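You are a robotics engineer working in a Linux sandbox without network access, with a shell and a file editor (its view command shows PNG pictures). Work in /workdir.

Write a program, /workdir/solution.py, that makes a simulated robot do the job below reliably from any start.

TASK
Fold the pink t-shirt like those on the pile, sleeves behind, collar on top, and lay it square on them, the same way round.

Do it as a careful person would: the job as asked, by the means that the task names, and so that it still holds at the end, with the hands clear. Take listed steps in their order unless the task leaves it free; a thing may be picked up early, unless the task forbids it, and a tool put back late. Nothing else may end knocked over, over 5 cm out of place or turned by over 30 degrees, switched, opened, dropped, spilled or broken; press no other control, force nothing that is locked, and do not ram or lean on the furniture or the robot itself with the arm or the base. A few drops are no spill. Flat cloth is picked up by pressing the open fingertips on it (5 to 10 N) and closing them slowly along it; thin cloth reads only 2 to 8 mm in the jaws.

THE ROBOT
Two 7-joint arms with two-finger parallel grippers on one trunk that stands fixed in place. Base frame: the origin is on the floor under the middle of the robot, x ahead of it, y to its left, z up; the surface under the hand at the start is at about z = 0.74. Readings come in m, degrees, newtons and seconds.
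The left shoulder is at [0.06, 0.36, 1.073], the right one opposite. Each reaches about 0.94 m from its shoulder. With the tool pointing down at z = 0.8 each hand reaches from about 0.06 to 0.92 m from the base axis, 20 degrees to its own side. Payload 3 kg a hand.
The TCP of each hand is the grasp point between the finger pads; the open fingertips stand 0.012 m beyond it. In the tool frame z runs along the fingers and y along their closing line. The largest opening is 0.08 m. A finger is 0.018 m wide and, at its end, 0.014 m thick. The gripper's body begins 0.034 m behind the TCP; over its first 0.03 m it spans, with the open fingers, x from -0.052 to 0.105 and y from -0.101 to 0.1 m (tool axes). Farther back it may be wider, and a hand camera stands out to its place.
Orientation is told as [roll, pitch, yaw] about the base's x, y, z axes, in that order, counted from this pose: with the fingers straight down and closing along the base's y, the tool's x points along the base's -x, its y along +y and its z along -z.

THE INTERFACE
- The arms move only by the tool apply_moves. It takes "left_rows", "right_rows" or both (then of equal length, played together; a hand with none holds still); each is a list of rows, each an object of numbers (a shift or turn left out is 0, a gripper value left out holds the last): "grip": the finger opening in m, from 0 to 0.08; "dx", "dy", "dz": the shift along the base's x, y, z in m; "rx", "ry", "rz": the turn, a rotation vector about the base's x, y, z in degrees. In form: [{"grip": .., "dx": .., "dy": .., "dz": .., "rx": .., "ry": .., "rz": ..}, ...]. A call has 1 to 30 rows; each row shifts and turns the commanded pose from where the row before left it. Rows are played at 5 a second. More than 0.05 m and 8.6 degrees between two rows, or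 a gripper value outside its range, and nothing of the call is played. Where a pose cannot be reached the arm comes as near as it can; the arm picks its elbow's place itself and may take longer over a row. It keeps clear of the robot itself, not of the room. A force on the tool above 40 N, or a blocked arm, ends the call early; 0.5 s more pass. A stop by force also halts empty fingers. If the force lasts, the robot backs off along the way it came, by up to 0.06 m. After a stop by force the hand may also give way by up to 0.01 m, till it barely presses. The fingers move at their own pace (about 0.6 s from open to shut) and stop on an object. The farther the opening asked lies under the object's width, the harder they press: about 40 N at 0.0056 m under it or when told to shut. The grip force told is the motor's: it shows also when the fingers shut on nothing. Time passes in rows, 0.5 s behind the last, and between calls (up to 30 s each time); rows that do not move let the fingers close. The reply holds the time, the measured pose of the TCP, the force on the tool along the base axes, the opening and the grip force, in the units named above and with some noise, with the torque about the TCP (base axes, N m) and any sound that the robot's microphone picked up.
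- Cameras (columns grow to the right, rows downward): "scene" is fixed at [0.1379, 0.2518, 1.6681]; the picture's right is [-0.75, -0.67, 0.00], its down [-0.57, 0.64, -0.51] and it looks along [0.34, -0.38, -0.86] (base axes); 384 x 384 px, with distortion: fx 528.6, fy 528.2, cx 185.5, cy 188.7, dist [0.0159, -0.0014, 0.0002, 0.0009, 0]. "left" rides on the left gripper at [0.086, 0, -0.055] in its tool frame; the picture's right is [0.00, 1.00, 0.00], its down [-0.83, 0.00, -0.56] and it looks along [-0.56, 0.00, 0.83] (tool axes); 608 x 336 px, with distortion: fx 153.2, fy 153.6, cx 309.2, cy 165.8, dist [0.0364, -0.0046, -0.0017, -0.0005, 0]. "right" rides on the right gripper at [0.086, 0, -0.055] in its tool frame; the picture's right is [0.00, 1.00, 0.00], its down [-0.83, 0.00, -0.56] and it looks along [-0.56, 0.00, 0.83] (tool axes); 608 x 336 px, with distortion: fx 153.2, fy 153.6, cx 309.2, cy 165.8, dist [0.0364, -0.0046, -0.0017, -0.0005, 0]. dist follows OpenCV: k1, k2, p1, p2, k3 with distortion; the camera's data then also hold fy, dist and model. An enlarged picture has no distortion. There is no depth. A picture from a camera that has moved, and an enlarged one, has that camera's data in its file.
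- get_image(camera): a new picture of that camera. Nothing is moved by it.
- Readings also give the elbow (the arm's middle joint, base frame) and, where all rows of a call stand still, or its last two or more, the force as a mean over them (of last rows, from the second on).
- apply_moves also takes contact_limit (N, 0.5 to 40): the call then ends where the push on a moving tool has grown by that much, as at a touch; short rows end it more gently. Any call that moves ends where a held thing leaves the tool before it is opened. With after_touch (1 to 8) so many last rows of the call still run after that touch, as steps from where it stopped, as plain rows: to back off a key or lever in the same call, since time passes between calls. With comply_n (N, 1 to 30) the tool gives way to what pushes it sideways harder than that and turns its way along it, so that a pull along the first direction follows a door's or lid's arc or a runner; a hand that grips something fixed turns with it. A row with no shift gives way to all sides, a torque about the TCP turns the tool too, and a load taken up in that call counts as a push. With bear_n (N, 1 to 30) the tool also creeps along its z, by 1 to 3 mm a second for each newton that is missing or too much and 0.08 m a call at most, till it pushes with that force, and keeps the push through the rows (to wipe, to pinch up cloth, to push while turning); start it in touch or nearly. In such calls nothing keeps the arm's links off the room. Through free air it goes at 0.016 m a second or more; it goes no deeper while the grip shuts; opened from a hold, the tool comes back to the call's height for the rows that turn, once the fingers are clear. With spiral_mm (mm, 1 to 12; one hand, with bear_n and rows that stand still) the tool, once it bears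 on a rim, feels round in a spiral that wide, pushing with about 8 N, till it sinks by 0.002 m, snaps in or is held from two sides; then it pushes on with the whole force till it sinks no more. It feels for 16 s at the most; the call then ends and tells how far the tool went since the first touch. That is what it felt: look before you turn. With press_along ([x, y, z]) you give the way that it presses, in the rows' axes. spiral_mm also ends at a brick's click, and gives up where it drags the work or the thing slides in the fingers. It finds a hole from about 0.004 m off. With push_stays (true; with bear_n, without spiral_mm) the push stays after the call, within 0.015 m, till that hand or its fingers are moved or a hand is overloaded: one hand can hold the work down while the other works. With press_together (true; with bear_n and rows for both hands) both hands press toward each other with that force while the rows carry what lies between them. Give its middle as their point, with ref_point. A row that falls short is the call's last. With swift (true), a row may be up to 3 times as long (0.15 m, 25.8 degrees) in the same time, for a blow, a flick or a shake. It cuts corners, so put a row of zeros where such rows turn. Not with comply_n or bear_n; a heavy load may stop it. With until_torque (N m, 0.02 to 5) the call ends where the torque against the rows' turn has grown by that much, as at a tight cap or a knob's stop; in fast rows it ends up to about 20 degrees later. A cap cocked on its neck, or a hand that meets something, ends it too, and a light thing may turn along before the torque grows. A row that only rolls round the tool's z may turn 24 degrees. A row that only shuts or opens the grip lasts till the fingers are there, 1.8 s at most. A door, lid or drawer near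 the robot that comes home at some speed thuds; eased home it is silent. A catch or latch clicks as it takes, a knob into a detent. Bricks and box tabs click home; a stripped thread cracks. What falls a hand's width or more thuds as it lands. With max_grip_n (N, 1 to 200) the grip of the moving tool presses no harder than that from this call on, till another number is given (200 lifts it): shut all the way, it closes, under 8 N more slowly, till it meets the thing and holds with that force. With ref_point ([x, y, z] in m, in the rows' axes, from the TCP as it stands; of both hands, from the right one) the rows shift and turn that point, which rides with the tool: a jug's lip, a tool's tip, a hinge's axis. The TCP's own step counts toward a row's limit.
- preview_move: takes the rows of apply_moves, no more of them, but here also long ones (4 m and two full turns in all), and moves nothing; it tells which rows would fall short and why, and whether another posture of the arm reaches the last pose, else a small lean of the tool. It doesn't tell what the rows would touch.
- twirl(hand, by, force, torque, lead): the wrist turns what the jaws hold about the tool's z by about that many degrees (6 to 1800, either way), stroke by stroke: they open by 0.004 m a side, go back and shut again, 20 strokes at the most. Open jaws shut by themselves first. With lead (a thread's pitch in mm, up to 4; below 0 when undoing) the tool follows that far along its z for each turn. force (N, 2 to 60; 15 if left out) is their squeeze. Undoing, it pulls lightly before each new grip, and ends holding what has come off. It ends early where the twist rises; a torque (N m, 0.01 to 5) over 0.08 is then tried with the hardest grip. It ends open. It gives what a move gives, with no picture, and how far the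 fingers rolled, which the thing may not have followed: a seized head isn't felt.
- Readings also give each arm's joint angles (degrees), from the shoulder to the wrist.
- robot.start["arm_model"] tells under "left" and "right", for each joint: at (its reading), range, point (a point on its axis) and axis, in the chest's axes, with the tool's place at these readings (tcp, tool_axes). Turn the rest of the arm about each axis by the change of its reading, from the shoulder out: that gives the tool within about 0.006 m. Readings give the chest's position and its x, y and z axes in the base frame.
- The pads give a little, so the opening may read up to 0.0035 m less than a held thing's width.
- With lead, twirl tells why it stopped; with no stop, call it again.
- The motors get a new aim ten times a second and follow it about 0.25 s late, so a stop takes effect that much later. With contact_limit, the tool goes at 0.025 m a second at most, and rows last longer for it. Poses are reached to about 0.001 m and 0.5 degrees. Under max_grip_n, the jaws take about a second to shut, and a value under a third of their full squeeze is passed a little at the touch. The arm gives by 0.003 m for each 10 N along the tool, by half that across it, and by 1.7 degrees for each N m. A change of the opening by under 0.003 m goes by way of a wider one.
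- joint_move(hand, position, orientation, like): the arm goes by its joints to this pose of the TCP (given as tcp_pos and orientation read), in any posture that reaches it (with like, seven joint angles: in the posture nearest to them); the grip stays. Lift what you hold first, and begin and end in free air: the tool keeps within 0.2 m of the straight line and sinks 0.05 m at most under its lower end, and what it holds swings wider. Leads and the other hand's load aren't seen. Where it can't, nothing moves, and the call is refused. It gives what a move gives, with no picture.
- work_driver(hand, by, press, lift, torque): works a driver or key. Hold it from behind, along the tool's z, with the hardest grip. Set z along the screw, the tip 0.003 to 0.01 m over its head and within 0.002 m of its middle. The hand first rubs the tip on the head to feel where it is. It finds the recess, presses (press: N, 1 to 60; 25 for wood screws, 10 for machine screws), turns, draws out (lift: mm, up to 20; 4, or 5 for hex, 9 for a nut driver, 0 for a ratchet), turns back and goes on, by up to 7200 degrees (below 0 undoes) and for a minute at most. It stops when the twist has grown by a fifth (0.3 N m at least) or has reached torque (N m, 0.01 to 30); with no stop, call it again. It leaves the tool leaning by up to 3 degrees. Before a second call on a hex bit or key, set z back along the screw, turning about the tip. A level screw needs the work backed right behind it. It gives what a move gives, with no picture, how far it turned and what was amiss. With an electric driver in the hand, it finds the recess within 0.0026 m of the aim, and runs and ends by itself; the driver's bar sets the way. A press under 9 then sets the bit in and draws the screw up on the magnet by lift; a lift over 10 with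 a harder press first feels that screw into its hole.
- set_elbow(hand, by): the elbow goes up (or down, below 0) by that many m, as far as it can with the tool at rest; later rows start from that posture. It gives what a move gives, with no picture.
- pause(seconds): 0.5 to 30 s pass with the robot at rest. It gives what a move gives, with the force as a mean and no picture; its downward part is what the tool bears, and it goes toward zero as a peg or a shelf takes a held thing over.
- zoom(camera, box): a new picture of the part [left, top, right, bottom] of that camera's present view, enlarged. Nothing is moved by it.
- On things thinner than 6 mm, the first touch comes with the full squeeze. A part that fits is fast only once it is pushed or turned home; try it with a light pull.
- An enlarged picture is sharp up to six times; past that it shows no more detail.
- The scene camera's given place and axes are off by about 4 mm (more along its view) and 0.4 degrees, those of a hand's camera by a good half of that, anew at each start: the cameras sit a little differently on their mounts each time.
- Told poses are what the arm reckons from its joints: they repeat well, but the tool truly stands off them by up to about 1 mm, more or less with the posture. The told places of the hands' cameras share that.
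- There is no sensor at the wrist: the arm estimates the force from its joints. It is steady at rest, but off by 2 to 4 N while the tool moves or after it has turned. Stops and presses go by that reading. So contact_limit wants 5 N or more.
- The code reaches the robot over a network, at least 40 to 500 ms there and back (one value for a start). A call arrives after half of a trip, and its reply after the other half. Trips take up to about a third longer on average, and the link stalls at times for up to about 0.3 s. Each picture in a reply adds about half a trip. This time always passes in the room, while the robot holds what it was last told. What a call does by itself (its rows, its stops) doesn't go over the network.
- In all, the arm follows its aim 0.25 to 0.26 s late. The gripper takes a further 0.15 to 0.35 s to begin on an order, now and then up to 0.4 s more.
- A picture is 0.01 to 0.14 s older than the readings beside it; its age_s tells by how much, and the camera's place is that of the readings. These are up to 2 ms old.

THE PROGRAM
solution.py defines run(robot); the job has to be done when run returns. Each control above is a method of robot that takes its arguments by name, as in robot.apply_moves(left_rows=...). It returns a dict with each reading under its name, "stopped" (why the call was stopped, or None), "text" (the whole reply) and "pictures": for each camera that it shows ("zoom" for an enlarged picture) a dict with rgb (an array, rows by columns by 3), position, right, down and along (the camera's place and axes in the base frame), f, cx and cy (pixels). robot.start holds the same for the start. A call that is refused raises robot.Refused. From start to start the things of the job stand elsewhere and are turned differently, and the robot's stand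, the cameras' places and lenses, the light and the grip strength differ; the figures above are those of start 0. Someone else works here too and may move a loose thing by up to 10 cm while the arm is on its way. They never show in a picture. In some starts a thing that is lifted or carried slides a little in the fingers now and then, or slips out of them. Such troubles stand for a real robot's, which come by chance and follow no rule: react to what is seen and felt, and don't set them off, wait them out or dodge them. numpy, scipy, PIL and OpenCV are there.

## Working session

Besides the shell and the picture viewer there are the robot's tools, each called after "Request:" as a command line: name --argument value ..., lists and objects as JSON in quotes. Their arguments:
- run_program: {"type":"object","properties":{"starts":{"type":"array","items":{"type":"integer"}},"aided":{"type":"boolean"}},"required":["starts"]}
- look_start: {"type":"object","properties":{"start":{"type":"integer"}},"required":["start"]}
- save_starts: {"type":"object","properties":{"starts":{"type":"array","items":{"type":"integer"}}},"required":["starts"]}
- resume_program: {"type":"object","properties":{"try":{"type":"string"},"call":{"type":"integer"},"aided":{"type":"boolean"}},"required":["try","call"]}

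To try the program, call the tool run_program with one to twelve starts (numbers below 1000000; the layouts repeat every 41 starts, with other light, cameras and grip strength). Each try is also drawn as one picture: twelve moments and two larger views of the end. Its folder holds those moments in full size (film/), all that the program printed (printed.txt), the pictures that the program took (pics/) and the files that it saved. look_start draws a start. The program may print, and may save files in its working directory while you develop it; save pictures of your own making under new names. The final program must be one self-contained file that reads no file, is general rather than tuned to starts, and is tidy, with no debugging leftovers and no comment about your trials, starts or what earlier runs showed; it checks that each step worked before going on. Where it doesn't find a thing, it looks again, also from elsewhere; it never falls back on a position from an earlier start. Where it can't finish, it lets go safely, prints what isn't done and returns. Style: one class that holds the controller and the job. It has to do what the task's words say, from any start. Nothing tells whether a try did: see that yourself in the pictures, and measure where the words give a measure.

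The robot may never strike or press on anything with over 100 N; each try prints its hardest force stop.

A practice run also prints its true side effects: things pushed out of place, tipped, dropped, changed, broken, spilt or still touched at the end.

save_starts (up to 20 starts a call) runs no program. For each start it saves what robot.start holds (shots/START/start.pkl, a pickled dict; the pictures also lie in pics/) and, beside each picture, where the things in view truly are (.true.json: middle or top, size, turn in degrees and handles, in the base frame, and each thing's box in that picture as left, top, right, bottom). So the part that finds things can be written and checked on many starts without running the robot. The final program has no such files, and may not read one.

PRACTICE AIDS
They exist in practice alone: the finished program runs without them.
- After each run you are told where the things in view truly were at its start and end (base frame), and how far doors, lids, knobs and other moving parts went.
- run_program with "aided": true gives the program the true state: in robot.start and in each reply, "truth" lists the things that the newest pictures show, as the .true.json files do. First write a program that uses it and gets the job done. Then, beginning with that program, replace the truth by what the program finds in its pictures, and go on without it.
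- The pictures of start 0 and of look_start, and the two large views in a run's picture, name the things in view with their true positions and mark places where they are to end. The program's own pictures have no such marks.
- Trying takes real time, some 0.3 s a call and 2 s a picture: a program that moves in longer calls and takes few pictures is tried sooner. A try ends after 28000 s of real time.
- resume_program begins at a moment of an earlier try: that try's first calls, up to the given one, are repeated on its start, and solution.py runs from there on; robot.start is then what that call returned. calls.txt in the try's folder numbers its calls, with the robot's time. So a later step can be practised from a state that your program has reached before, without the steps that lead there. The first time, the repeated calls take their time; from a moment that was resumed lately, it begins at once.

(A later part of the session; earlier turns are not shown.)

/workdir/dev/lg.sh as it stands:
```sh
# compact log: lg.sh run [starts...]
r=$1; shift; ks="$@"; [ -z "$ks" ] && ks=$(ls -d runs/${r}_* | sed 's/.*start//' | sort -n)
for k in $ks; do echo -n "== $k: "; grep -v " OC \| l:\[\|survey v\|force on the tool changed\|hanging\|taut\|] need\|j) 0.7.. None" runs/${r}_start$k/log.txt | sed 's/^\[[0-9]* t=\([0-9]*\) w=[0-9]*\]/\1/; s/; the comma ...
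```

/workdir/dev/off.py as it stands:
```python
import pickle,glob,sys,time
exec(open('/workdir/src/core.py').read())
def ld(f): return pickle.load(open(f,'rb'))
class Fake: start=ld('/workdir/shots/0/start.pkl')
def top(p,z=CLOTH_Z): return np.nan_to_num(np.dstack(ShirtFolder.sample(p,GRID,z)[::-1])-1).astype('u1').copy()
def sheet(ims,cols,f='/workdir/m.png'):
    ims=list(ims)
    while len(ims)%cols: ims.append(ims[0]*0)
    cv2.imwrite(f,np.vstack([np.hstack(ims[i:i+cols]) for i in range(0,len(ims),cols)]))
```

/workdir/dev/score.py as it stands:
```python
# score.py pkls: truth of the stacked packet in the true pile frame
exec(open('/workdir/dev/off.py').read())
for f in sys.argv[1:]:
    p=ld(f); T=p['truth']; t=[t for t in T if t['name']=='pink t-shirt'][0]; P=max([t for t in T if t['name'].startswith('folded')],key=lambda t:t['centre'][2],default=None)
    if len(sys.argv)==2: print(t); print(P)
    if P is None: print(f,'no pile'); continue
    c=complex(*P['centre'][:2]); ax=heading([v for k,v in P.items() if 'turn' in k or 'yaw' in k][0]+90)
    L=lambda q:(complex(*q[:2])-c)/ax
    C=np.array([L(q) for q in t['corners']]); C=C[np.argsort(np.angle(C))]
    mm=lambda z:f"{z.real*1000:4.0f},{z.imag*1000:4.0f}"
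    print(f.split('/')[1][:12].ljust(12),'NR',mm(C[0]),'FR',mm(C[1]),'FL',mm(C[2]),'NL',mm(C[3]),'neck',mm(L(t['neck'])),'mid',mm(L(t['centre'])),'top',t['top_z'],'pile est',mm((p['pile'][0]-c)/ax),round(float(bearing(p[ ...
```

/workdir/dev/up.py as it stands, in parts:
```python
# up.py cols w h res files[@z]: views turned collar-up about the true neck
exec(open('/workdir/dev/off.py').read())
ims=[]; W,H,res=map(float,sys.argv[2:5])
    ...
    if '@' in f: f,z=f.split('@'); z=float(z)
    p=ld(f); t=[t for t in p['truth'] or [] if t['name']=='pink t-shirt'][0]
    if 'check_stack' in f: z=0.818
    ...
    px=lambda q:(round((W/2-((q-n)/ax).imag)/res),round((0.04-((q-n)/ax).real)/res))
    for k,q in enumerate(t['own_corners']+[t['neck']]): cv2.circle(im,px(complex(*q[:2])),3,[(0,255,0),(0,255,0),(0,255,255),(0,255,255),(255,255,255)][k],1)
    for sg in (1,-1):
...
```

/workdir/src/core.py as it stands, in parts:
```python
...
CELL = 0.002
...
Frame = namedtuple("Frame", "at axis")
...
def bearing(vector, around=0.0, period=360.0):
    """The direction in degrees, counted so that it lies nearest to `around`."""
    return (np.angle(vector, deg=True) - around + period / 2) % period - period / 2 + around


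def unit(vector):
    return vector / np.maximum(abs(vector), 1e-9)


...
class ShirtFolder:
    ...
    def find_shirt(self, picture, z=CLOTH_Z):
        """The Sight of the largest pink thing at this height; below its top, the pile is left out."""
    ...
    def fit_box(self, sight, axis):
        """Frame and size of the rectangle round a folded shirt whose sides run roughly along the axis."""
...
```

```bash
cd /workdir && cat > dev/lg2.sh <<'E'
bash dev/lg.sh "$@" | sed 's/: [0-9]* lay [^|]*|/: /; s/[0-9]* slide [^|]*/sl/g; s/|[0-9]* \(edge\|pulls\|match\|box\)/|\1/g; s/match/m/g; s/|box [0-9.-]* .4[0-9]*+.3[^|]*//g; s/ STOP  [^|]*other arm[^|]*/ arms/g'
E
bash dev/lg2.sh 030; python dev/score.py runs/030*/*check_stack*pkl | sed 's/ pile est.*//'; python dev/e20.py runs/030_* | sed 's/ hem.*w24[^|]*//';  python dev/big.py 6 0.33 0.0013 $(for f in runs/030*/*check_stack*pkl; do echo $f@0.815; done); cp m.png m1.png; python -c "
import cv2,numpy as np,glob
ims=[]
for f in sorted(glob.glob('runs/030*/side.png')):
    im=cv2.resize(cv2.imread(f)[::-1,::-1],(400,220),interpolation=cv2.INTER_AREA); cv2.putText(im,f[14:18],(3,12),0,.45,(0,255,255)); ims.append(im)
while len(ims)%4: ims.append(ims[0]*0)
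cv2.imwrite('m.png',np.vstack([np.hstack(ims[i:i+4]) for i in range(0,len(ims),4)]))"
```

```text
== 94: 59 lay .38+.17j 70 1 .49|m .937 1, -1 .006 52.5|pulls [.021 .011]|m .947 -1, .006 52.5|edge .001 .093|sl|m .944 -1, .006 58.5|edge .001 .098|box 58.888 .487+.196j .943|sl|box 162.853 .489+.195j .947|168 STOP row 4 right hand: the held thing left the tool|box 163.301 .485+.198j .943|sl|box 163.445 .484+.199j .942|box -19.122 .255+.205j .882 .013+.003j|240 arms|258 stack .004 .006+.01j 2.018 [ .007 -.002  .004 -.   ]|
== 95: 70 lay .38+.27j 75 1 .49|m .942 1, -1 .006 57.0|pulls [.023 .011]|m .945 -1, .006 57.0|edge .002 .098|sl|m .952 -1, .006 57.0|edge .002 .096|box 57.339 .479+.197j .945|sl|box 161.445 .485+.195j .943|197 STOP  ['left hand : row 20 row 20: joint 1 at its end 1 is at the shoulder; short by .012 m and 1.0 degrees']|198 STOP  ['left hand : row 3 row 3: joint 1 at its end 1 is at the shoulder; short by .009 m and .0 degrees']|203 STOP  ['left hand : row 2 row 2: joint 1, 2 at its end 1 is at the shoulder; short by .011 m and .0 degrees']|204 STOP  ['left hand : row 1 row 1: joint 1, 2 at its end 1 is at the shoulder; short by .011 m and 1.0 degrees']|205 STOP  ['left hand : row 1 row 1: joint 1, 2 at its end 1 is at the shoulder; short by .01 m and .0 degrees']|205 SETBACK a pose was out of reach|box -16.351 .239+.205j .9 .017+.003j|258 stack .011 .008j -.381 [.005 .005 .002 .013]|
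== 96: 70 lay .37+.23j 70 1 .45|m .935 1, -1 .006 51.0|pulls [.03  .016]|m .947 -1, .006 49.5|edge .004 .099|box 51.644 .49+.205j .909|sl|box 178.76 .491+.206j .906|box .196 .252+.219j .916 .017-.015j|232 stack .009 .006-.013j -2.588 [.009 .008 .001 .009]|
== 97: 59 lay .44+.27j 90 1 .39|m .925 1, -1 .007 73.5|pulls [.045 .029]|m .942 -1, .006 72.0|edge .002 .099|sl|m .947 -1, .007 72.0|edge .002 .095|box 74.291 .481+.197j .952|sl|box 162.572 .481+.198j .944|box -25.413 .256+.219j .889 .026-.011j|214 stack .021 .018-.01j -2.696 [.009 .002 .013 .022]|222 SETBACK the shirt did not lie square on the pile|
== 98: 62 lay .46+.11j 90 1 .45|m .938 1, -1 .006 69.0|pulls [.043 .015]|m .942 -1, .006 67.5|edge .001 .097|sl|m .939 -1, .005 88.5|edge .002 .098|box 91.274 .482+.21j .915|sl|box 165.021 .486+.202j .931|box -16.134 .25+.21j .896 .016+.002j|210 stack .014 .007+.014j 5.558 [ .014 -.006  .015  .005]|
== 99: 61 lay .42+.27j 85 1 .45|m .92 1, -1 .007 67.5|pulls [.037 .016]|m .916 -1, .006 69.0|edge .002 .1|box 68.163 .484+.202j .94|sl|box 165.248 .494+.198j .946|box -10.727 .245+.21j .917 .017+.01j|196 stack .009 .003+.02j 5.082 [ .009 -.004  .009  .001]|
== 100: 59 lay .38-.05j 105 1 .49|m .943 1, -1 .005 87.0|pulls [.025 .01 ]|m .953 -1, .005 85.5|edge .001 .093|sl|m .958 -1, .006 85.5|edge .002 .089|box 86.151 .481+.204j .939|sl|box 168.011 .484+.203j .937|box -11.476 .246+.216j .879 .007-.006j|216 stack .01 -.007+.008j 2.034 [ .008 -.001  .011  .007]|
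== 101: 59 lay .37+.25j 65 1 .43|m .939 1, -1 .005 49.5|pulls [.014 .015]|m .949 -1, .006 49.5|edge .004 .102|sl|m .96 -1, .005 57.0|edge .003 .096|box 57.639 .484+.2j .933|sl|box 162.508 .487+.2j .935|170 STOP row 1 left hand: blocked arm near the other arm|box 162.503 .487+.199j .936|box -15.106 .242+.212j .895 .007-.003j|246 stack .013 -.016+.001j -1.372 [.002 .009 .004 .013]|
== 127: 56 lay .46+.21j 90 1 .39|m .883 1, -1 .009 75.0|81 lay .46+.21j 90 1 .39|m .912 1, -1 .009 75.0|pulls [.014 .015]|m .922 -1, .01 72.0|sl|m .882 -1, .012 76.5|139 lay .46+.21j 90 1 .39|m .905 1, -1 .013 76.5 True|sl|m .845 1, -1 .011 79.5 True|181 lay .46+.21j 90 1 .39|m .892 1, -1 .006 78.0|199 faults [.02-.025j .04-.043j]|236 lay .91+.15j 100 -1 .45|
== 129: 73 lay .46+.23j 90 1 .39|m .944 1, -1 .004 78.0|pulls [.02  .025]|m .918 -1, .005 76.5|edge .003 .096|sl|m .922 -1, .005 84.0|edge .002 .094|box 87.385 .489+.208j .926|sl|box 161.835 .495+.21j .928|box -12.186 .25+.21j .938 .018-.015j|252 stack .01 -.001-.005j 4.202 [.005 .002 .003 .011]|
== 131: 68 lay .46+.11j 90 1 .45|m .933 1, -1 .006 72.0|pulls [.021 .018]|m .947 -1, .007 72.0|edge .001 .091|sl|m .946 -1, .007 87.0|edge .001 .091|box 88.099 .487+.205j .912|sl|box 162.188 .498+.204j .906|box -16.277 .26+.209j .845 .009+0j|209 SETBACK the trailing shirt is not to be seen|256 lay .85+.09j 85 -1 .47|
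== 132: 58 lay .42+.33j 85 1 .41|m .935 1, -1 .005 69.0|pulls [.037 .039]|m .95 -1, .006 69.0|edge .002 .096|sl|m .95 -1, .005 69.0|edge .002 .093|box 69.543 .482+.202j .951|sl|box 158.756 .491+.2j .955|166 STOP row 1 left hand: blocked arm near the other arm|box 157.931 .485+.204j .957|sl|box 157.644 .488+.203j .957|box -21.458 .256+.21j .923 .027-.002j|sl|box -14.095 .259+.21j .934 .024-.001j|266 stack .011 .005-.002j -1.4 [ .008  .01  -.004  .012]|
030_start100 NR -105,-103 FR  114,-112 FL  112, 100 NL -113,  98 neck  114,  14 mid   -1,   1 top 0.837
030_start101 NR -123,-101 FR   94,-119 FL  123,  85 NL -110, 105 neck  108,   2 mid  -11,  -5 top 0.835
030_start129 NR -112,-101 FR  113,-103 FL  112, 111 NL -116,  98 neck  119,   2 mid   -4,  -1 top 0.838
030_start132 NR -125,-101 FR  115,-108 FL  121,  91 NL -119, 104 neck  126,  -7 mid  -10,  -2 top 0.836
030_start94  NR -105, -98 FR  121, -98 FL  116, 104 NL -112, 101 neck  120,   8 mid   -0,   3 top 0.838
030_start95  NR -122, -91 FR  101,-116 FL  113,  96 NL  -94, 107 neck  122,   1 mid   -0,  -2 top 0.837
030_start96  NR -125, -95 FR  118,-120 FL  121,  95 NL -113, 103 neck  131, -20 mid   -5,  -2 top 0.837
030_start97  NR -107,-109 FR  109,-138 FL  119,  96 NL -117,  81 neck  129, -14 mid    3, -16 top 0.84
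030_start98  NR -112,-107 FR  117,-120 FL  103, 117 NL -113,  97 neck  125,  21 mid   -0,  -3 top 0.834
030_start99  NR -112,-103 FR  120, -79 FL  100, 119 NL -113, 104 neck  119,  25 mid   -5,   6 top 0.836
030_100 A0.172 col1 tip -107,261/269| H[95,89,92,90,84] s-1 col2 | S L[96,98,96,97,90] R[99,100,104,102,92]
030_101 A0.171 col1 tip -110,256/239| H[91,99,102,96,87] s-1 col0 | S L[95,102,105,99,91] R[93,94,96,88,89]
030_127 A0.153 col-2 tip -90,236/220
030_129 A0.167 col-6 tip -109,240/274| H[81,82,82,72,61] s-1 col-6 | S L[86,93,97,91,85] R[108,108,109,109,103]
030_131 A0.173 col-5 tip -114,247/282| H[77,80,80,80,74] s-1 col-10 | S L[83,88,88,87,82] R[105,106,110,117,98]
030_132 A0.171 col0 tip -118,231/271| H[90,95,94,97,91] s-1 col-2 | S L[91,97,97,101,94] R[97,100,103,102,102]
030_94 A0.174 col-0 tip -108,259/271| H[87,92,95,96,91] s-1 col-2 | S L[92,100,100,100,94] R[90,94,96,96,90]
030_95 A0.173 col3 tip -115,262/264| H[91,98,100,98,91] s-1 col2 | S L[93,100,104,101,92] R[90,93,94,91,90]
030_96 A0.170 col-3 tip -115,251/256| H[90,89,93,84,71] s-1 col-3 | S L[94,97,106,99,87] R[96,98,100,100,90]
030_97 A0.165 col5 tip -121,246/248| H[100,101,98,96,86] s-1 col4 | S L[105,110,110,110,100] R[85,86,85,85,84]
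030_98 A0.169 col3 tip -121,258/271| H[98,98,98,96,89] s-1 col4 | S L[103,105,107,109,99] R[91,91,93,103,81]
030_99 A0.176 col4 tip -121,257/272| H[100,106,111,113,107] s-1 col3 | S L[101,109,112,111,102] R[84,88,91,91,83]
```

View /workdir/m1.png

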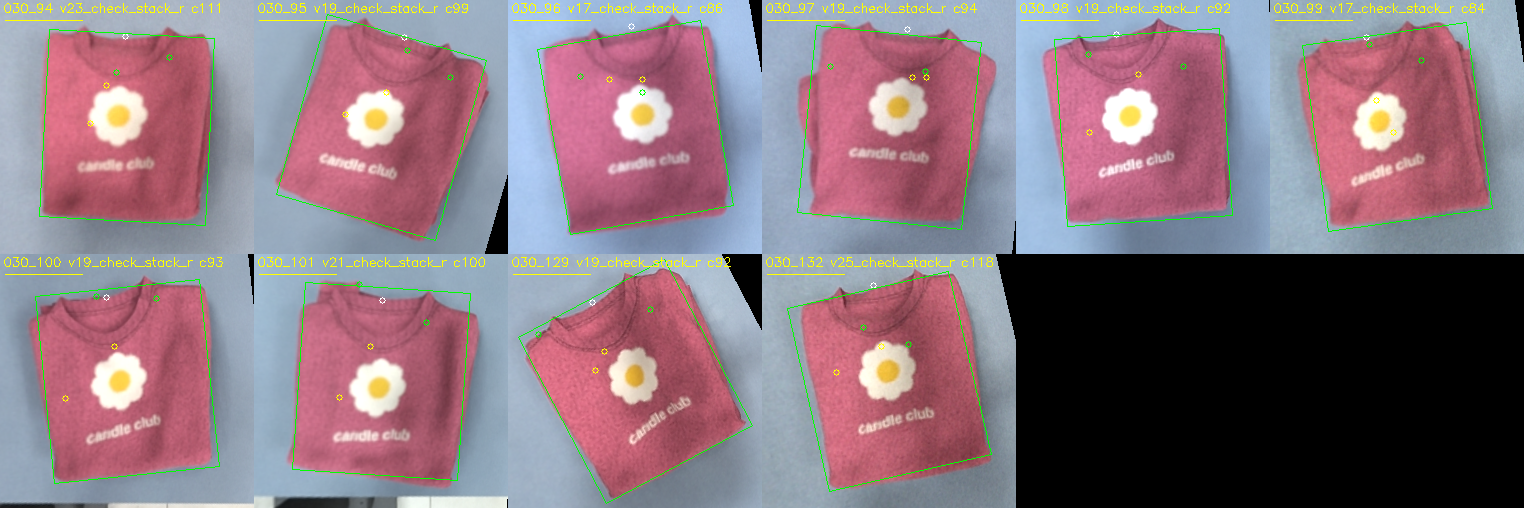

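View /workdir/m.png

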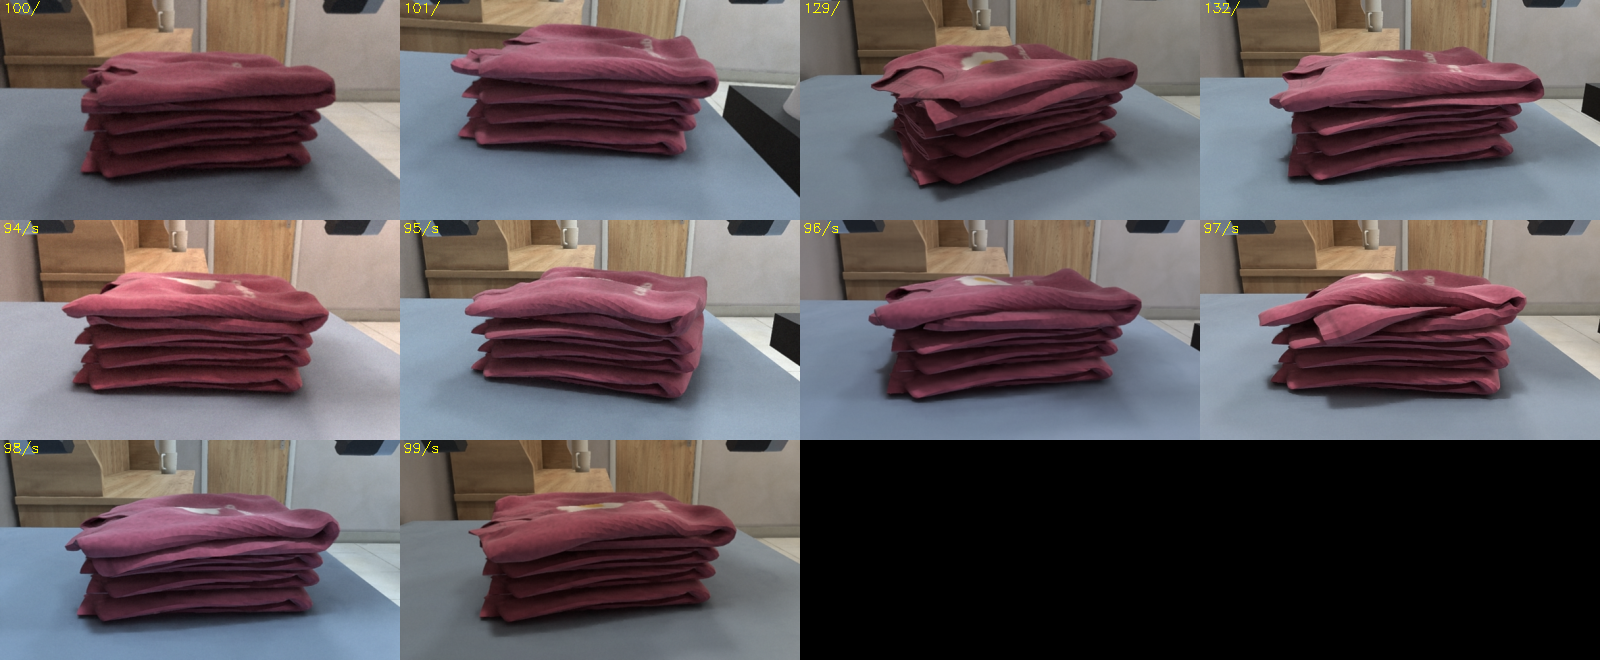

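```bash
cd /workdir && for k in 94 101 132 95; do echo "== $k"; grep -B4 -A2 "blocked arm\|left the tool\|row 20" runs/030_start$k/log.txt | grep -v " OC " | cut -c1-260 | head -8; done; for k in 96 97 98 99 100 129 131; do grep " pinch " runs/030_start$k/log.txt | sed -n 6p | cut -c1-200; done; python dev/up.py 8 0.29 0.32 0.0015 $(for k in 94 95 96 97 98 99 100 101 129 132; do echo $(ls runs/030_start$k/*survey_l.pkl | tail -1)@0.753; done) runs/030_start131/v16_survey_l.pkl@0.753 runs/030_start131/v14_survey_l.pkl runs/030_start94/v14_survey_l.pkl runs/030_start97/v14_survey_l.pkl runs/030_start100/v14_survey_l.pkl runs/030_start99/v12_survey_l.pkl && cp m.png m1.png && python dev/big.py 7 0.62 0.0028 runs/030_start127/v{04,06,08,10,12,14,18}*l.pkl && python -c "
import cv2,numpy as np
a,b=cv2.imread('m1.png'),cv2.imread('m.png');w=min(a.shape[1],b.shape[1]);cv2.imwrite('m.png',np.vstack([a[:,:w],b[:,:w]]))"
```

```text
== 94
[69 t=158 w=972] survey v14 area 0.09 table (0.28-0.71j) pile (0.538-0.409j) -3.0
[69 t=158 w=972] box (0.557+0.086j) 162.853 (0.489+0.195j) 0.947 None
[71 t=166 w=991] STOP stopped in row 1 (left hand): the force on the tool changed by as much as was asked; the commanded pose now li []
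[72 t=168 w=1011] STOP stopped in row 4 (right hand): the held thing left the tool; the commanded pose is now the measured one []
[72 t=168 w=1011] pinch l:[0.38,0.2199,0.7575] [0,-2,-107] q[20,5,11,1] F[-1,1,3] o=0.0026 r:[0.3208,0.0814,0.7568] [0,-2,73] q[26,28,-45,22] F[0,0,3] o=0.004
[72 t=168 w=1011] SETBACK stopped in row 4 (right hand): the held thing left the tool; the commanded pose is now the measured one
[78 t=176 w=1037] survey v16 area 0.091 table (0.28-0.71j) pile (0.538-0.409j) -3.0
== 101
== 132
== 95
[68 t=180 w=1066] box (0.56+0.118j) 161.445 (0.485+0.195j) 0.943 None
[70 t=189 w=1086] STOP stopped in row 1 (left hand): the force on the tool changed by as much as was asked; the commanded pose now li []
[71 t=192 w=1115] pinch l:[0.3896,0.2581,0.7566] [0,-4,-108] q[134,-137,-75,17] F[2,-1,6] o=0.0024 r:[0.3248,0.119,0.7557] [-1,-4,72] q[33,24,-42,20] F[-1,0,5] o=0.0036
[72 t=197 w=1166] STOP  ['left hand out of reach, approached as far as the arm can: row 20 (row 20: joint 1 at its end (1 is at the shoulder); short by 0.012 m and 1.0 degrees)']
[73 t=198 w=1184] STOP  ['left hand out of reach, approached as far as the arm can: row 3 (row 3: joint 1 at its end (1 is at the shoulder); short by 0.009 m and 0.0 degrees)']
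[76 t=203 w=1229] STOP  ['left hand out of reach, approached as far as the arm can: row 2 (row 2: joint 1, 2 at its end (1 is at the shoulder); short by 0.011 m and 0.0 degrees)']
[65 t=169 w=1070] pinch l:[0.3457,0.0837,0.7566] [0,0,-91] q[55,-6,22,6] F[1,0,6] o=0.0054 r:[0.323,-0.0689,0.7565] [0,0,89] q[21,17,-46,9] F[1,1,5] o=0.0041
[73 t=167 w=1014] pinch l:[0.4803,0.2558,0.7568] [0,-4,-107] q[10,5,11,10] F[1,2,6] o=0.0076 r:[0.4195,0.1122,0.7564] [-1,-4,73] q[27,23,-35,25] F[0,0,5] o=0.0035
[71 t=161 w=984] pinch l:[0.5116,0.1448,0.7564] [0,0,-105] q[39,-10,19,17] F[2,-1,6] o=0.004 r:[0.4587,-0.0043,0.7567] [0,0,75] q[18,21,-31,24] F[0,0,7] o=0.0046
[63 t=144 w=948] pinch l:[0.465,0.2368,0.7561] [0,-2,-105] q[18,1,13,8] F[2,-3,7] o=0.0025 r:[0.419,0.0903,0.7565] [-1,-2,75] q[33,16,-24,23] F[1,0,7] o=0.0045
[72 t=162 w=1023] pinch l:[0.3775,0.1138,0.7564] [0,0,-102] q[52,-8,26,7] F[-1,-1,6] o=0.0053 r:[0.3271,-0.0396,0.7565] [0,0,78] q[25,17,-41,11] F[1,-2,7] o=0.0044
[71 t=195 w=1164] pinch l:[0.5438,0.2298,0.7579] [-1,-5,-108] q[17,-1,16,19] F[0,0,5] o=0.0056 r:[0.4717,0.0888,0.7572] [-1,-5,72] q[25,20,-29,24] F[0,4,5] o=0.0056
[71 t=177 w=1081] pinch l:[0.5201,0.1328,0.7567] [0,-1,-108] q[33,-5,12,18] F[1,0,6] o=0.0073 r:[0.4519,-0.007,0.756] [0,-1,72] q[19,19,-30,21] F[1,1,5] o=0.0041
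```

View /workdir/m.png

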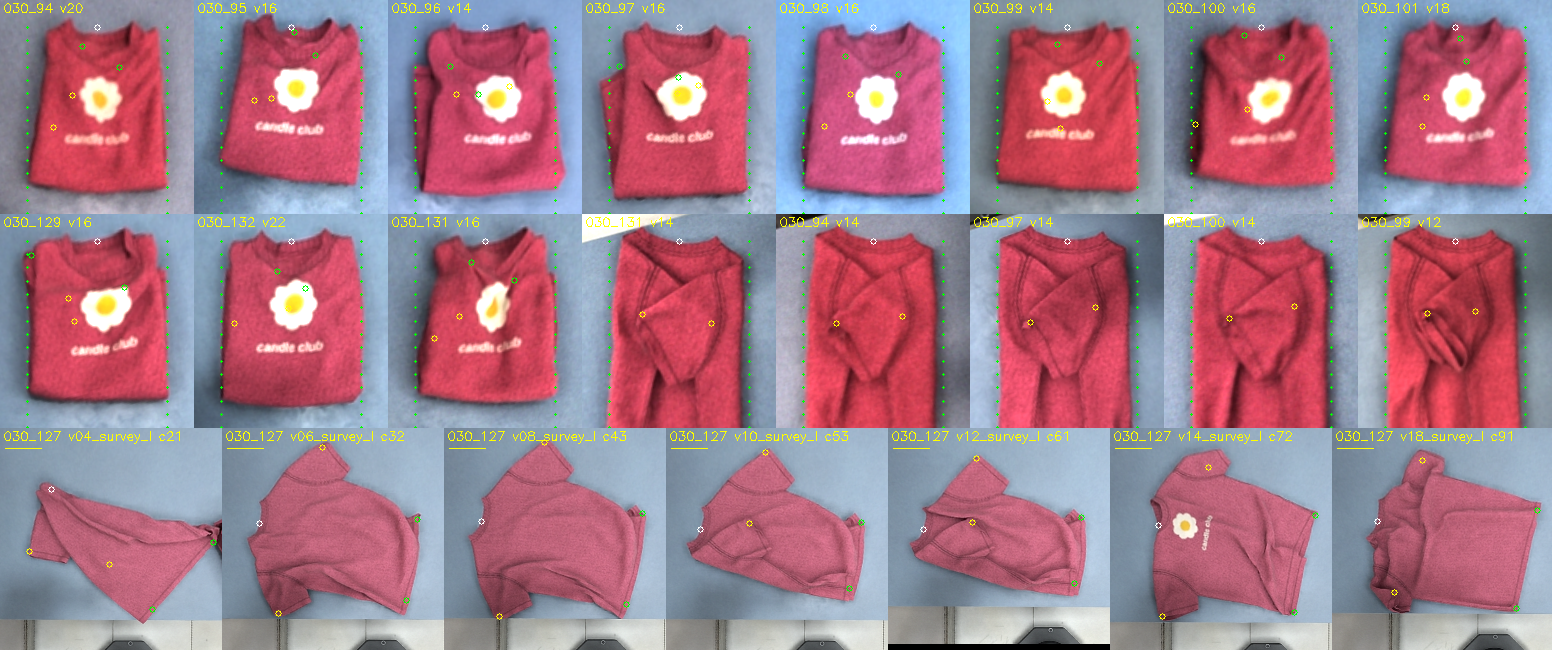

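```bash
cd /workdir && for k in 101 132; do echo "== $k"; grep -B2 -A1 "near the other" runs/030_start$k/log.txt | grep -v " OC " | cut -c1-260 | head -4; done; grep -h "^7[0-3]\b" runs/030_start101/calls.txt | cut -c1-300; grep " pinch " runs/030_start95/log.txt | cut -c1-200; ls dev; grep -l "near the other\|blocked" runs/02[5-9]*/log.txt
```

```text
== 101
[68 t=164 w=1006] box (0.571+0.028j) 162.508 (0.487+0.2j) 0.935 None
[70 t=170 w=1021] STOP stopped in row 1 (left hand): the arm was blocked (arm near the other arm); the commanded pose is now the meas []
[70 t=170 w=1021] pinch l:[0.3973,0.1659,0.7643] [0,0,-108] q[41,-6,20,6] F[1,0,-1] o=0.046 r:[0.3359,0.0236,0.7652] [0,0,73] q[27,22,-34,18] F[1,-1,0] o=0.046
[70 t=170 w=1021] SETBACK stopped in row 1 (left hand): the arm was blocked (arm near the other arm); the commanded pose is now the measured one
== 132
[68 t=151 w=882] box (0.593+0.121j) 158.756 (0.491+0.2j) 0.955 None
[70 t=159 w=901] STOP stopped in row 1 (left hand): the force on the tool changed by as much as was asked; the commanded pose now li []
[72 t=166 w=972] STOP stopped in row 1 (left hand): the arm was blocked (arm near the other arm); the commanded pose is now the meas []
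[72 t=166 w=972] pinch l:[0.4275,0.2696,0.7578] [0,-6,-111] q[2,12,16,6] F[1,-1,1] o=0.006 r:[0.3552,0.1319,0.7571] [-1,-6,69] q[42,14,-26,17] F[1,0,1] o=0.0083
70 170.4 s apply_moves
71 171.3 s apply_moves
72 172.6 s apply_moves
73 174.9 s apply_moves
[6 t=15 w=129] pinch l:[0.5674,0.1686,0.7567] [0,0,-18] q[13,6,-8,21] F[0,-2,6] o=0.0037 r:[0.5701,-0.2998,1.27] [0,13,0] q[4,2,1,106] F[0,-1,-1] o=0.0801
[12 t=32 w=333] pinch l:[0.5002,0.371,0.9794] [0,0,-90] q[4,-6,-2,45] F[0,0,-3] o=0.0032 r:[0.5011,0.0319,0.7542] [0,0,105] q[27,14,-19,27] F[0,2,3] o=0.0049
[25 t=65 w=578] pinch l:[0.6236,0.3267,0.7546] [0,0,-105] q[11,-6,10,23] F[1,-2,6] o=0.0027 r:[0.5329,-0.007,0.7548] [0,0,75] q[24,11,-16,27] F[1,0,6] o=0.0034
[36 t=96 w=709] pinch l:[0.4212,0.4416,0.7549] [0,0,-120] q[-6,-2,20,2] F[2,-2,6] o=0.0031 r:[0.3246,0.1076,0.755] [0,0,60] q[44,14,-21,22] F[0,-1,6] o=0.0032
[54 t=142 w=871] pinch l:[0.7989,0.1889,0.7547] [0,0,-125] q[15,-3,3,51] F[0,0,5] o=0.0032 r:[0.5278,-0.0466,0.7551] [0,0,55] q[22,11,-15,24] F[-1,0,6] o=0.0031
[71 t=192 w=1115] pinch l:[0.3896,0.2581,0.7566] [0,-4,-108] q[134,-137,-75,17] F[2,-1,6] o=0.0024 r:[0.3248,0.119,0.7557] [-1,-4,72] q[33,24,-42,20] F[-1,0,5] o=0.0036
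[88 t=229 w=1357] pinch l:[0.6084,0.1792,0.7634] [0,0,-106] q[8,9,-13,26] F[2,-1,7] o=0.0068 r:[0.5642,0.0257,0.7604] [0,0,74] q[12,26,-32,37] F[-1,0,6] o=0.007
base.py
big.py
core_022.py
core_023.py
e1.py
e10.py
e11.py
e12.py
e13.py
e14.py
e15.py
e16.py
e17.py
e2.py
e20.py
e3.py
e4.py
e5.py
e6.py
e7.py
e8.py
e9.py
ed.py
fake.py
flat.py
half.py
lay.py
lg.sh
lg2.sh
mk.sh
mont.py
o.py
off.py
ortho0.py
p11.py
p12.py
score.py
sol_023.py
sv.py
up.py
vis.py
wid.py
```

```bash
cd /workdir && cat > dev/e21.py <<'E'
exec(open('/workdir/dev/off.py').read())
import re
R=[]
for d in sys.argv[1:]:
    st=pk=None
    for f in sorted(glob.glob(d+'/*survey_l.pkl')):
        p=ld(f)
        if p['pile'] is None: continue
        s=ShirtFolder(Fake); s.table=p['table']; s.pile=Frame(*p['pile']); si=s.find_shirt(p)
        if si is None: continue
        t=[t for t in p['truth'] if t['name']=='pink t-shirt'][0]; area=len(si.points)*CELL**2
        n=complex(*t['neck'][:2]); c=complex(*t['centre'][:2]); h=np.array([complex(*q[:2]) for q in t['own_corners'][:2]])
        if 0.08<area<0.102 and abs(n-c)>.17 and not pk: st=(si,n,h,*s.fit_box(si,unit(n-c)))
        elif st and area<0.06 and not pk: pk=(si,n,h,*s.fit_box(si,unit(n-c)))
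    if not pk: continue
    si,n,h,b,size=st; L=(si.points-b.at)/b.axis
    top=lambda a:L.real[abs(L.imag-a)<0.008].max(); bot=lambda a:L.real[abs(L.imag-a)<0.008].min()
    nn=((n-b.at)/b.axis).imag; hh=((h.mean()-b.at)/b.axis).imag
    tipd=L.real[L.imag>nn+.03].max()-L.real[L.imag<nn-.03].max(); rd=top(.075)-top(-.075); hd=bot(.06)-bot(-.06)
    cen=lambda a:(L.imag[abs(L.real-a)<.01].max()+L.imag[abs(L.real-a)<.01].min())/2
    sag=cen(0)-(cen(.18)+cen(-.18))/2
    a1=((pk[1]-n)/b.axis).imag; a2=((pk[2].mean()-h.mean())/b.axis).imag
    fs=glob.glob(d+'/*check_stack*pkl'); fin=np.nan
    if fs:
        p=ld(sorted(fs)[0]); t=[t for t in p['truth'] if t['name']=='pink t-shirt'][0]
        fin=((complex(*t['neck'][:2])-np.mean([complex(*q[:2]) for q in t['own_corners'][:2]]))/-p['pile'][1]).imag-(nn-hh)
    R.append([tipd,rd,hd,sag,a1,a2,a1-a2,fin]); print(d[5:].replace('start','').ljust(8),*[f'{v*1000:5.0f}' for v in R[-1]], round(float(bearing(b.axis))), round(abs(pk[2].mean()-h.mean()),2))
R=np.array(R); R=R[~np.isnan(R[:,-1])]; print('tipd rd hd sag neck hem rel fin'); print(R.mean(0).round(4),R.std(0).round(4)); print(np.corrcoef(R.T)[-4:].round(2))
E
python dev/e21.py runs/028_* runs/029_* runs/030_*
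```

```text
028_41      14    10    11    -0     0    14   -13   -27 159 0.09
028_42      14     3    10     6    -0     3    -3    -7 170 0.05
028_44      12     8    -5     1   -12    -3    -9   -27 166 0.01
028_46      11     4    10     3    -7     8   -14   -19 167 0.05
028_49      14     8    12     4    -3    17   -20   -37 164 0.14
028_51       9     2     7     3    -2     8   -10   -29 161 0.01
028_52       2   -13   -11     3     4   -37    41   -29 155 0.07
028_53       4    -4     7     4     3    -1     4   -16 166 0.01
028_57      18    16    10     2   -11     3   -14    -4 164 0.13
029_83      13    17    15    -3    -4     1    -6   -21 180 0.05
029_84       7    13     3     3    -2    -4     1   -37 168 0.1
029_85      10     6     9     6    -5     4    -9   -15 166 0.01
029_86       9     1    12    -5    -7    -3    -4   -21 163 0.13
029_87      -4    10   -10    -5    -8    -6    -2   -19 163 0.01
029_88       5     2    18    -0     1   -10    11   -18 158 0.13
029_89      14    13    -4    -1   -10    -7    -3   nan 166 0.01
029_91      10     3     6     4    -7   -32    25    32 160 0.07
029_92      11     7    14    -0    -6     9   -15   -32 168 0.02
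029_93       8     8     8    -3    -6     2    -8   -21 162 0.09
030_100     12    16    12    -1    -7     5   -12   -33 168 0.05
030_101     12    14    10     3   -10     5   -16   -14 162 0.05
030_129     14    21    27     3    -9    -1    -8   -24 162 0.12
030_131     10    26     6    -2   -16    17   -33   nan 162 0.13
030_132      9     2    12     3     0    -5     5     5 158 0.06
030_94      15     1     9    -1    -0     5    -5   -24 163 0.01
030_95      12    13     6     3   -16     8   -24   -40 161 0.01
030_96      18    11    17     6   -12   -37    25    31 179 0.08
030_97      11    10    11     1    -3   -47    44    24 162 0.1
030_98      13    13     9    -1    -5     1    -6   -28 165 0.14
030_99       9     7    13     1   -10     8   -18   -32 165 0.09
tipd rd hd sag neck hem rel fin
[ 0.0104  0.0074  0.0091  0.0013 -0.0052 -0.003  -0.0022 -0.0172] [0.0046 0.007  0.0076 0.0029 0.0049 0.0156 0.0168 0.0188]
[[-0.34 -0.61 -0.09  0.08  1.   -0.09  0.37 -0.05]
 [ 0.21  0.26  0.18 -0.14 -0.09  1.   -0.96 -0.71]
 [-0.29 -0.42 -0.19  0.16  0.37 -0.96  1.    0.65]
 [ 0.16 -0.05  0.16  0.29 -0.05 -0.71  0.65  1.  ]]
```

```bash
cd /workdir && for d in 030_start96 030_start97 029_start91 028_start52 030_start98; do echo == $d; ls runs/$d/film | tr '\n' ' '; echo; n=$(grep -n " pinch " runs/$d/log.txt | sed -n 6p | cut -d: -f1); sed -n "$((n-4)),$((n+4))p" runs/$d/log.txt | grep " OC " | sed 's/ C \[.*//; s/0\././g'; done; ls runs/030_start96/pics | wc -l; ls runs/030_start96/pics | head -30 | tr '\n' ' '
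```

```text
== 030_start96
00_0s.png 01_23s.png 02_40s.png 03_57s.png 04_77s.png 05_96s.png 06_109s.png 07_132s.png 08_148s.png 09_182s.png 10_205s.png 11_233s.png 
[60 t=154 w=975]   OC [[.788,.026,.746],[.742,-.006,.746],[.422,.053,.756],[.444,-.042,.766]] N [.317, .012, .742]
[65 t=169 w=1070]   OC [[.754,.043,.745],[.711,.008,.746],[.381,.06,.753],[.409,-.033,.766]] N [.306, .013, .751]
[72 t=187 w=1235]   OC [[.717,.069,.744],[.674,.028,.745],[.675,.062,.758],[.683,-.019,.749]] N [.774, .014, .742]
== 030_start97
00_0s.png 01_21s.png 02_35s.png 03_54s.png 04_73s.png 05_93s.png 06_108s.png 07_130s.png 08_149s.png 09_186s.png 10_208s.png 11_233s.png 
[68 t=149 w=892]   OC [[.902,.101,.748],[.843,.031,.754],[.547,.202,.748],[.537,.103,.767]] N [.439, .194, .742]
[73 t=167 w=1014]   OC [[.876,.114,.748],[.82,.045,.754],[.515,.214,.746],[.512,.116,.767]] N [.44, .203, .748]
[80 t=181 w=1123]   OC [[.826,.175,.748],[.775,.101,.75],[.753,.111,.761],[.752,.078,.75]] N [.843, .069, .742]
== 029_start91
00_0s.png 01_22s.png 02_42s.png 03_54s.png 04_74s.png 05_93s.png 06_110s.png 07_131s.png 08_158s.png 09_183s.png 10_219s.png 11_251s.png 
[69 t=158 w=1013]   OC [[.836,.059,.757],[.796,.015,.756],[.5,.199,.753],[.486,.124,.756]] N [.395, .205, .742]
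[74 t=177 w=1159]   OC [[.809,.078,.757],[.77,.033,.756],[.47,.211,.752],[.458,.133,.756]] N [.376, .207, .75]
[81 t=193 w=1314]   OC [[.781,.107,.748],[.751,.071,.756],[.714,.052,.749],[.741,.147,.757]] N [.808, .063, .742]
== 028_start52
00_0s.png 01_22s.png 02_34s.png 03_54s.png 04_73s.png 05_92s.png 06_105s.png 07_129s.png 08_157s.png 09_188s.png 10_210s.png 11_245s.png 
[67 t=162 w=1581]   OC [[.797,-.025,.757],[.766,-.065,.749],[.498,.114,.75],[.427,.039,.762]] N [.374, .149, .742]
[72 t=180 w=1805]   OC [[.77,-.005,.756],[.74,-.045,.749],[.47,.13,.749],[.406,.053,.763]] N [.369, .153, .744]
[79 t=193 w=2017]   OC [[.758,.034,.745],[.733,-.009,.749],[.696,.027,.766],[.733,.092,.764]] N [.793, -.047, .742]
== 030_start98
00_0s.png 01_21s.png 02_37s.png 03_57s.png 04_69s.png 05_89s.png 06_100s.png 07_119s.png 08_133s.png 09_161s.png 10_180s.png 11_210s.png 
[68 t=152 w=942]   OC [[.925,.001,.756],[.881,-.067,.754],[.576,.096,.749],[.574,-.008,.761]] N [.473, .078, .742]
[71 t=161 w=984]   OC [[.911,.008,.757],[.865,-.068,.754],[.557,.1,.748],[.556,-.002,.761]] N [.472, .078, .757]
[78 t=175 w=1099]   OC [[.792,.038,.752],[.749,-.034,.752],[.736,.043,.767],[.697,.091,.751]] N [.827, -.012, .744]
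42
000_left.json 000_left.png 000_right.json 000_right.png 000_scene.json 000_scene.png 002_zoom.json 002_zoom.png 003_zoom.json 003_zoom.png 011_zoom.json 011_zoom.png 028_zoom.json 028_zoom.png 029_zoom.json 029_zoom.png 043_zoom.json 043_zoom.png 044_zoom.json 044_zoom.png 057_zoom.json 057_zoom.png 058_zoom.json 058_zoom.png 069_zoom.json 069_zoom.png 070_zoom.json 070_zoom.png 079_zoom.json 079_zoom.png 
```

```bash
cd /workdir && cat > dev/pin.py <<'E'
import sys,re
for d in sys.argv[1:]:
    last=0; out=[]
    for l in open(d+'/log.txt'):
        m=re.match(r'\[(\d+) ',l)
        if not m: continue
        c=int(m[1])
        if ' pinch l' in l:
            o=[round(1000*float(v)) for v in re.findall(r'o=([0-9.]+)',l)]; z=[round(1000*(float(v)-.7525)) for v in re.findall(r',(0\.\d+)\] \[',l)]
            out.append(f"{o[0]}/{o[1]}"+(f"z{z[0]}/{z[1]}" if len(out)>3 and len(z)>1 else '')+('*' if (c-last>1 if stop else c-last>4) else '')+('' if stop else '~'))
        stop='force on the tool' in l; last=c
    print(d[5:].replace('start',''),*out[2:])
E
python dev/pin.py runs/028_* runs/029_* runs/030_*
```

```text
028_41 3/3~ 3/3 3/4z2/3 4/7z5/4 8/8z9/9 3/6z69/72
028_42 3/2~ 3/3 3/3z2/2 3/4z4/4 6/6z8/7 2/4z67/72
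028_44 3/4 3/3 3/5z3/6 6/5z4/4 8/8z9/7 7/8z71/72
028_45 3/3~ 3/4 3/3z5/2~ 3/4z5/3~ 4/4z5/2 3/80~ 3/4z226/2*~ 4/3z4/2~
028_46 3/4~ 2/3~ 4/4z2/2 8/5z4/4 7/6z8/7 6/7z67/71
028_47 3/3 3/3 3/2z2/4 3/3z2/2 3/4z2/2 3/80~ 3/4z227/2
028_49 4/4 4/4 3/4z3/2~ 2/5z4/3 7/9z8/8 2/8z50/70* 7/80 7/5z227/3
028_50 3/3~ 3/3~ 3/3z2/3~ 3/2z3/4 3/3z3/4~ 3/80~ 2/5z228/3*~ 3/80 3/3z227/3
028_51 3/3~ 3/3 3/3z2/2 4/3z4/4 7/8z8/7 2/2z66/70*
028_52 3/3~ 3/3 3/4z2/2~ 7/4z4/4* 8/4z7/8 8/8z68/67
028_53 3/3~ 3/4 3/3z3/3~ 2/4z5/5 9/9z8/8 2/8z68/71
028_57 4/3~ 3/4 2/3z3/3 4/8z5/4 8/8z9/7 2/6z68/70* 80/7
029_82 3/4 3/4 3/3z3/2~ 2/5z5/4
029_83 3/4 3/4 3/3z2/3 4/4z4/4 8/6z9/8
029_84 3/3 3/2 3/3z2/2 2/3z4/4 7/6z8/7
029_85 3/3~ 3/4 3/3z2/2 4/4z4/4 8/8z8/8
029_86 3/3 2/3 4/4z2/3 2/4z4/4 7/6z8/8 80/4
029_87 3/3~ 3/4 3/3z2/2 4/3z4/4 6/7z8/7
029_88 3/3~ 3/3~ 3/3z2/2~ 2/4z5/5 8/6z8/9
029_89 3/4 3/3 3/3z2/3~ 4/5z4/4 7/80 6/3z228/2*~
029_90 3/3~ 3/3 3/3z2/5 3/4z4/4 3/4z2/3
029_91 3/3 3/3 3/2z2/2 3/4z4/4* 5/6z8/8 80/4
029_92 3/3 3/3 4/2z2/3 4/3z4/4 6/7z8/8
029_93 3/3~ 3/3 3/3z2/3 8/4z4/4 7/8z9/8
030_100 3/3~ 3/3 3/3z2/4 5/4z4/4 7/7z9/8
030_101 3/3 4/3 3/3z2/2 46/46z12/13~ 7/3z4/4 7/7z9/7
030_127 3/4 3/3~ 3/3z2/3~ 3/3z2/4 3/3z5/2 3/80~ 3/4z228/3*~
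030_129 4/4 4/4 2/2z3/4 6/6z5/5 8/8z11/9
030_131 4/4 4/3~ 3/3z2/2 7/4z4/4 5/80 4/80 4/4z227/1*~
030_132 3/5~ 3/4 3/3z3/2 6/8z5/5~ 5/4z5/4 8/8z8/9
030_94 3/3 3/3 3/3z2/4 3/4z5/4~ 4/4z4/4 6/5z9/8
030_95 3/3 3/3 3/3z2/3 2/4z4/3 7/7z11/8
030_96 3/4 3/4 3/2z2/1 5/4z4/4* 6/8z8/8
030_97 3/3~ 3/3 4/3z2/4~ 8/4z4/4* 5/5z4/8 80/8
030_98 3/3~ 3/4 4/4z2/4~ 4/5z4/4 8/7z7/8
030_99 3/2~ 3/3 2/3z5/3~ 2/4z4/4 7/7z7/8
```

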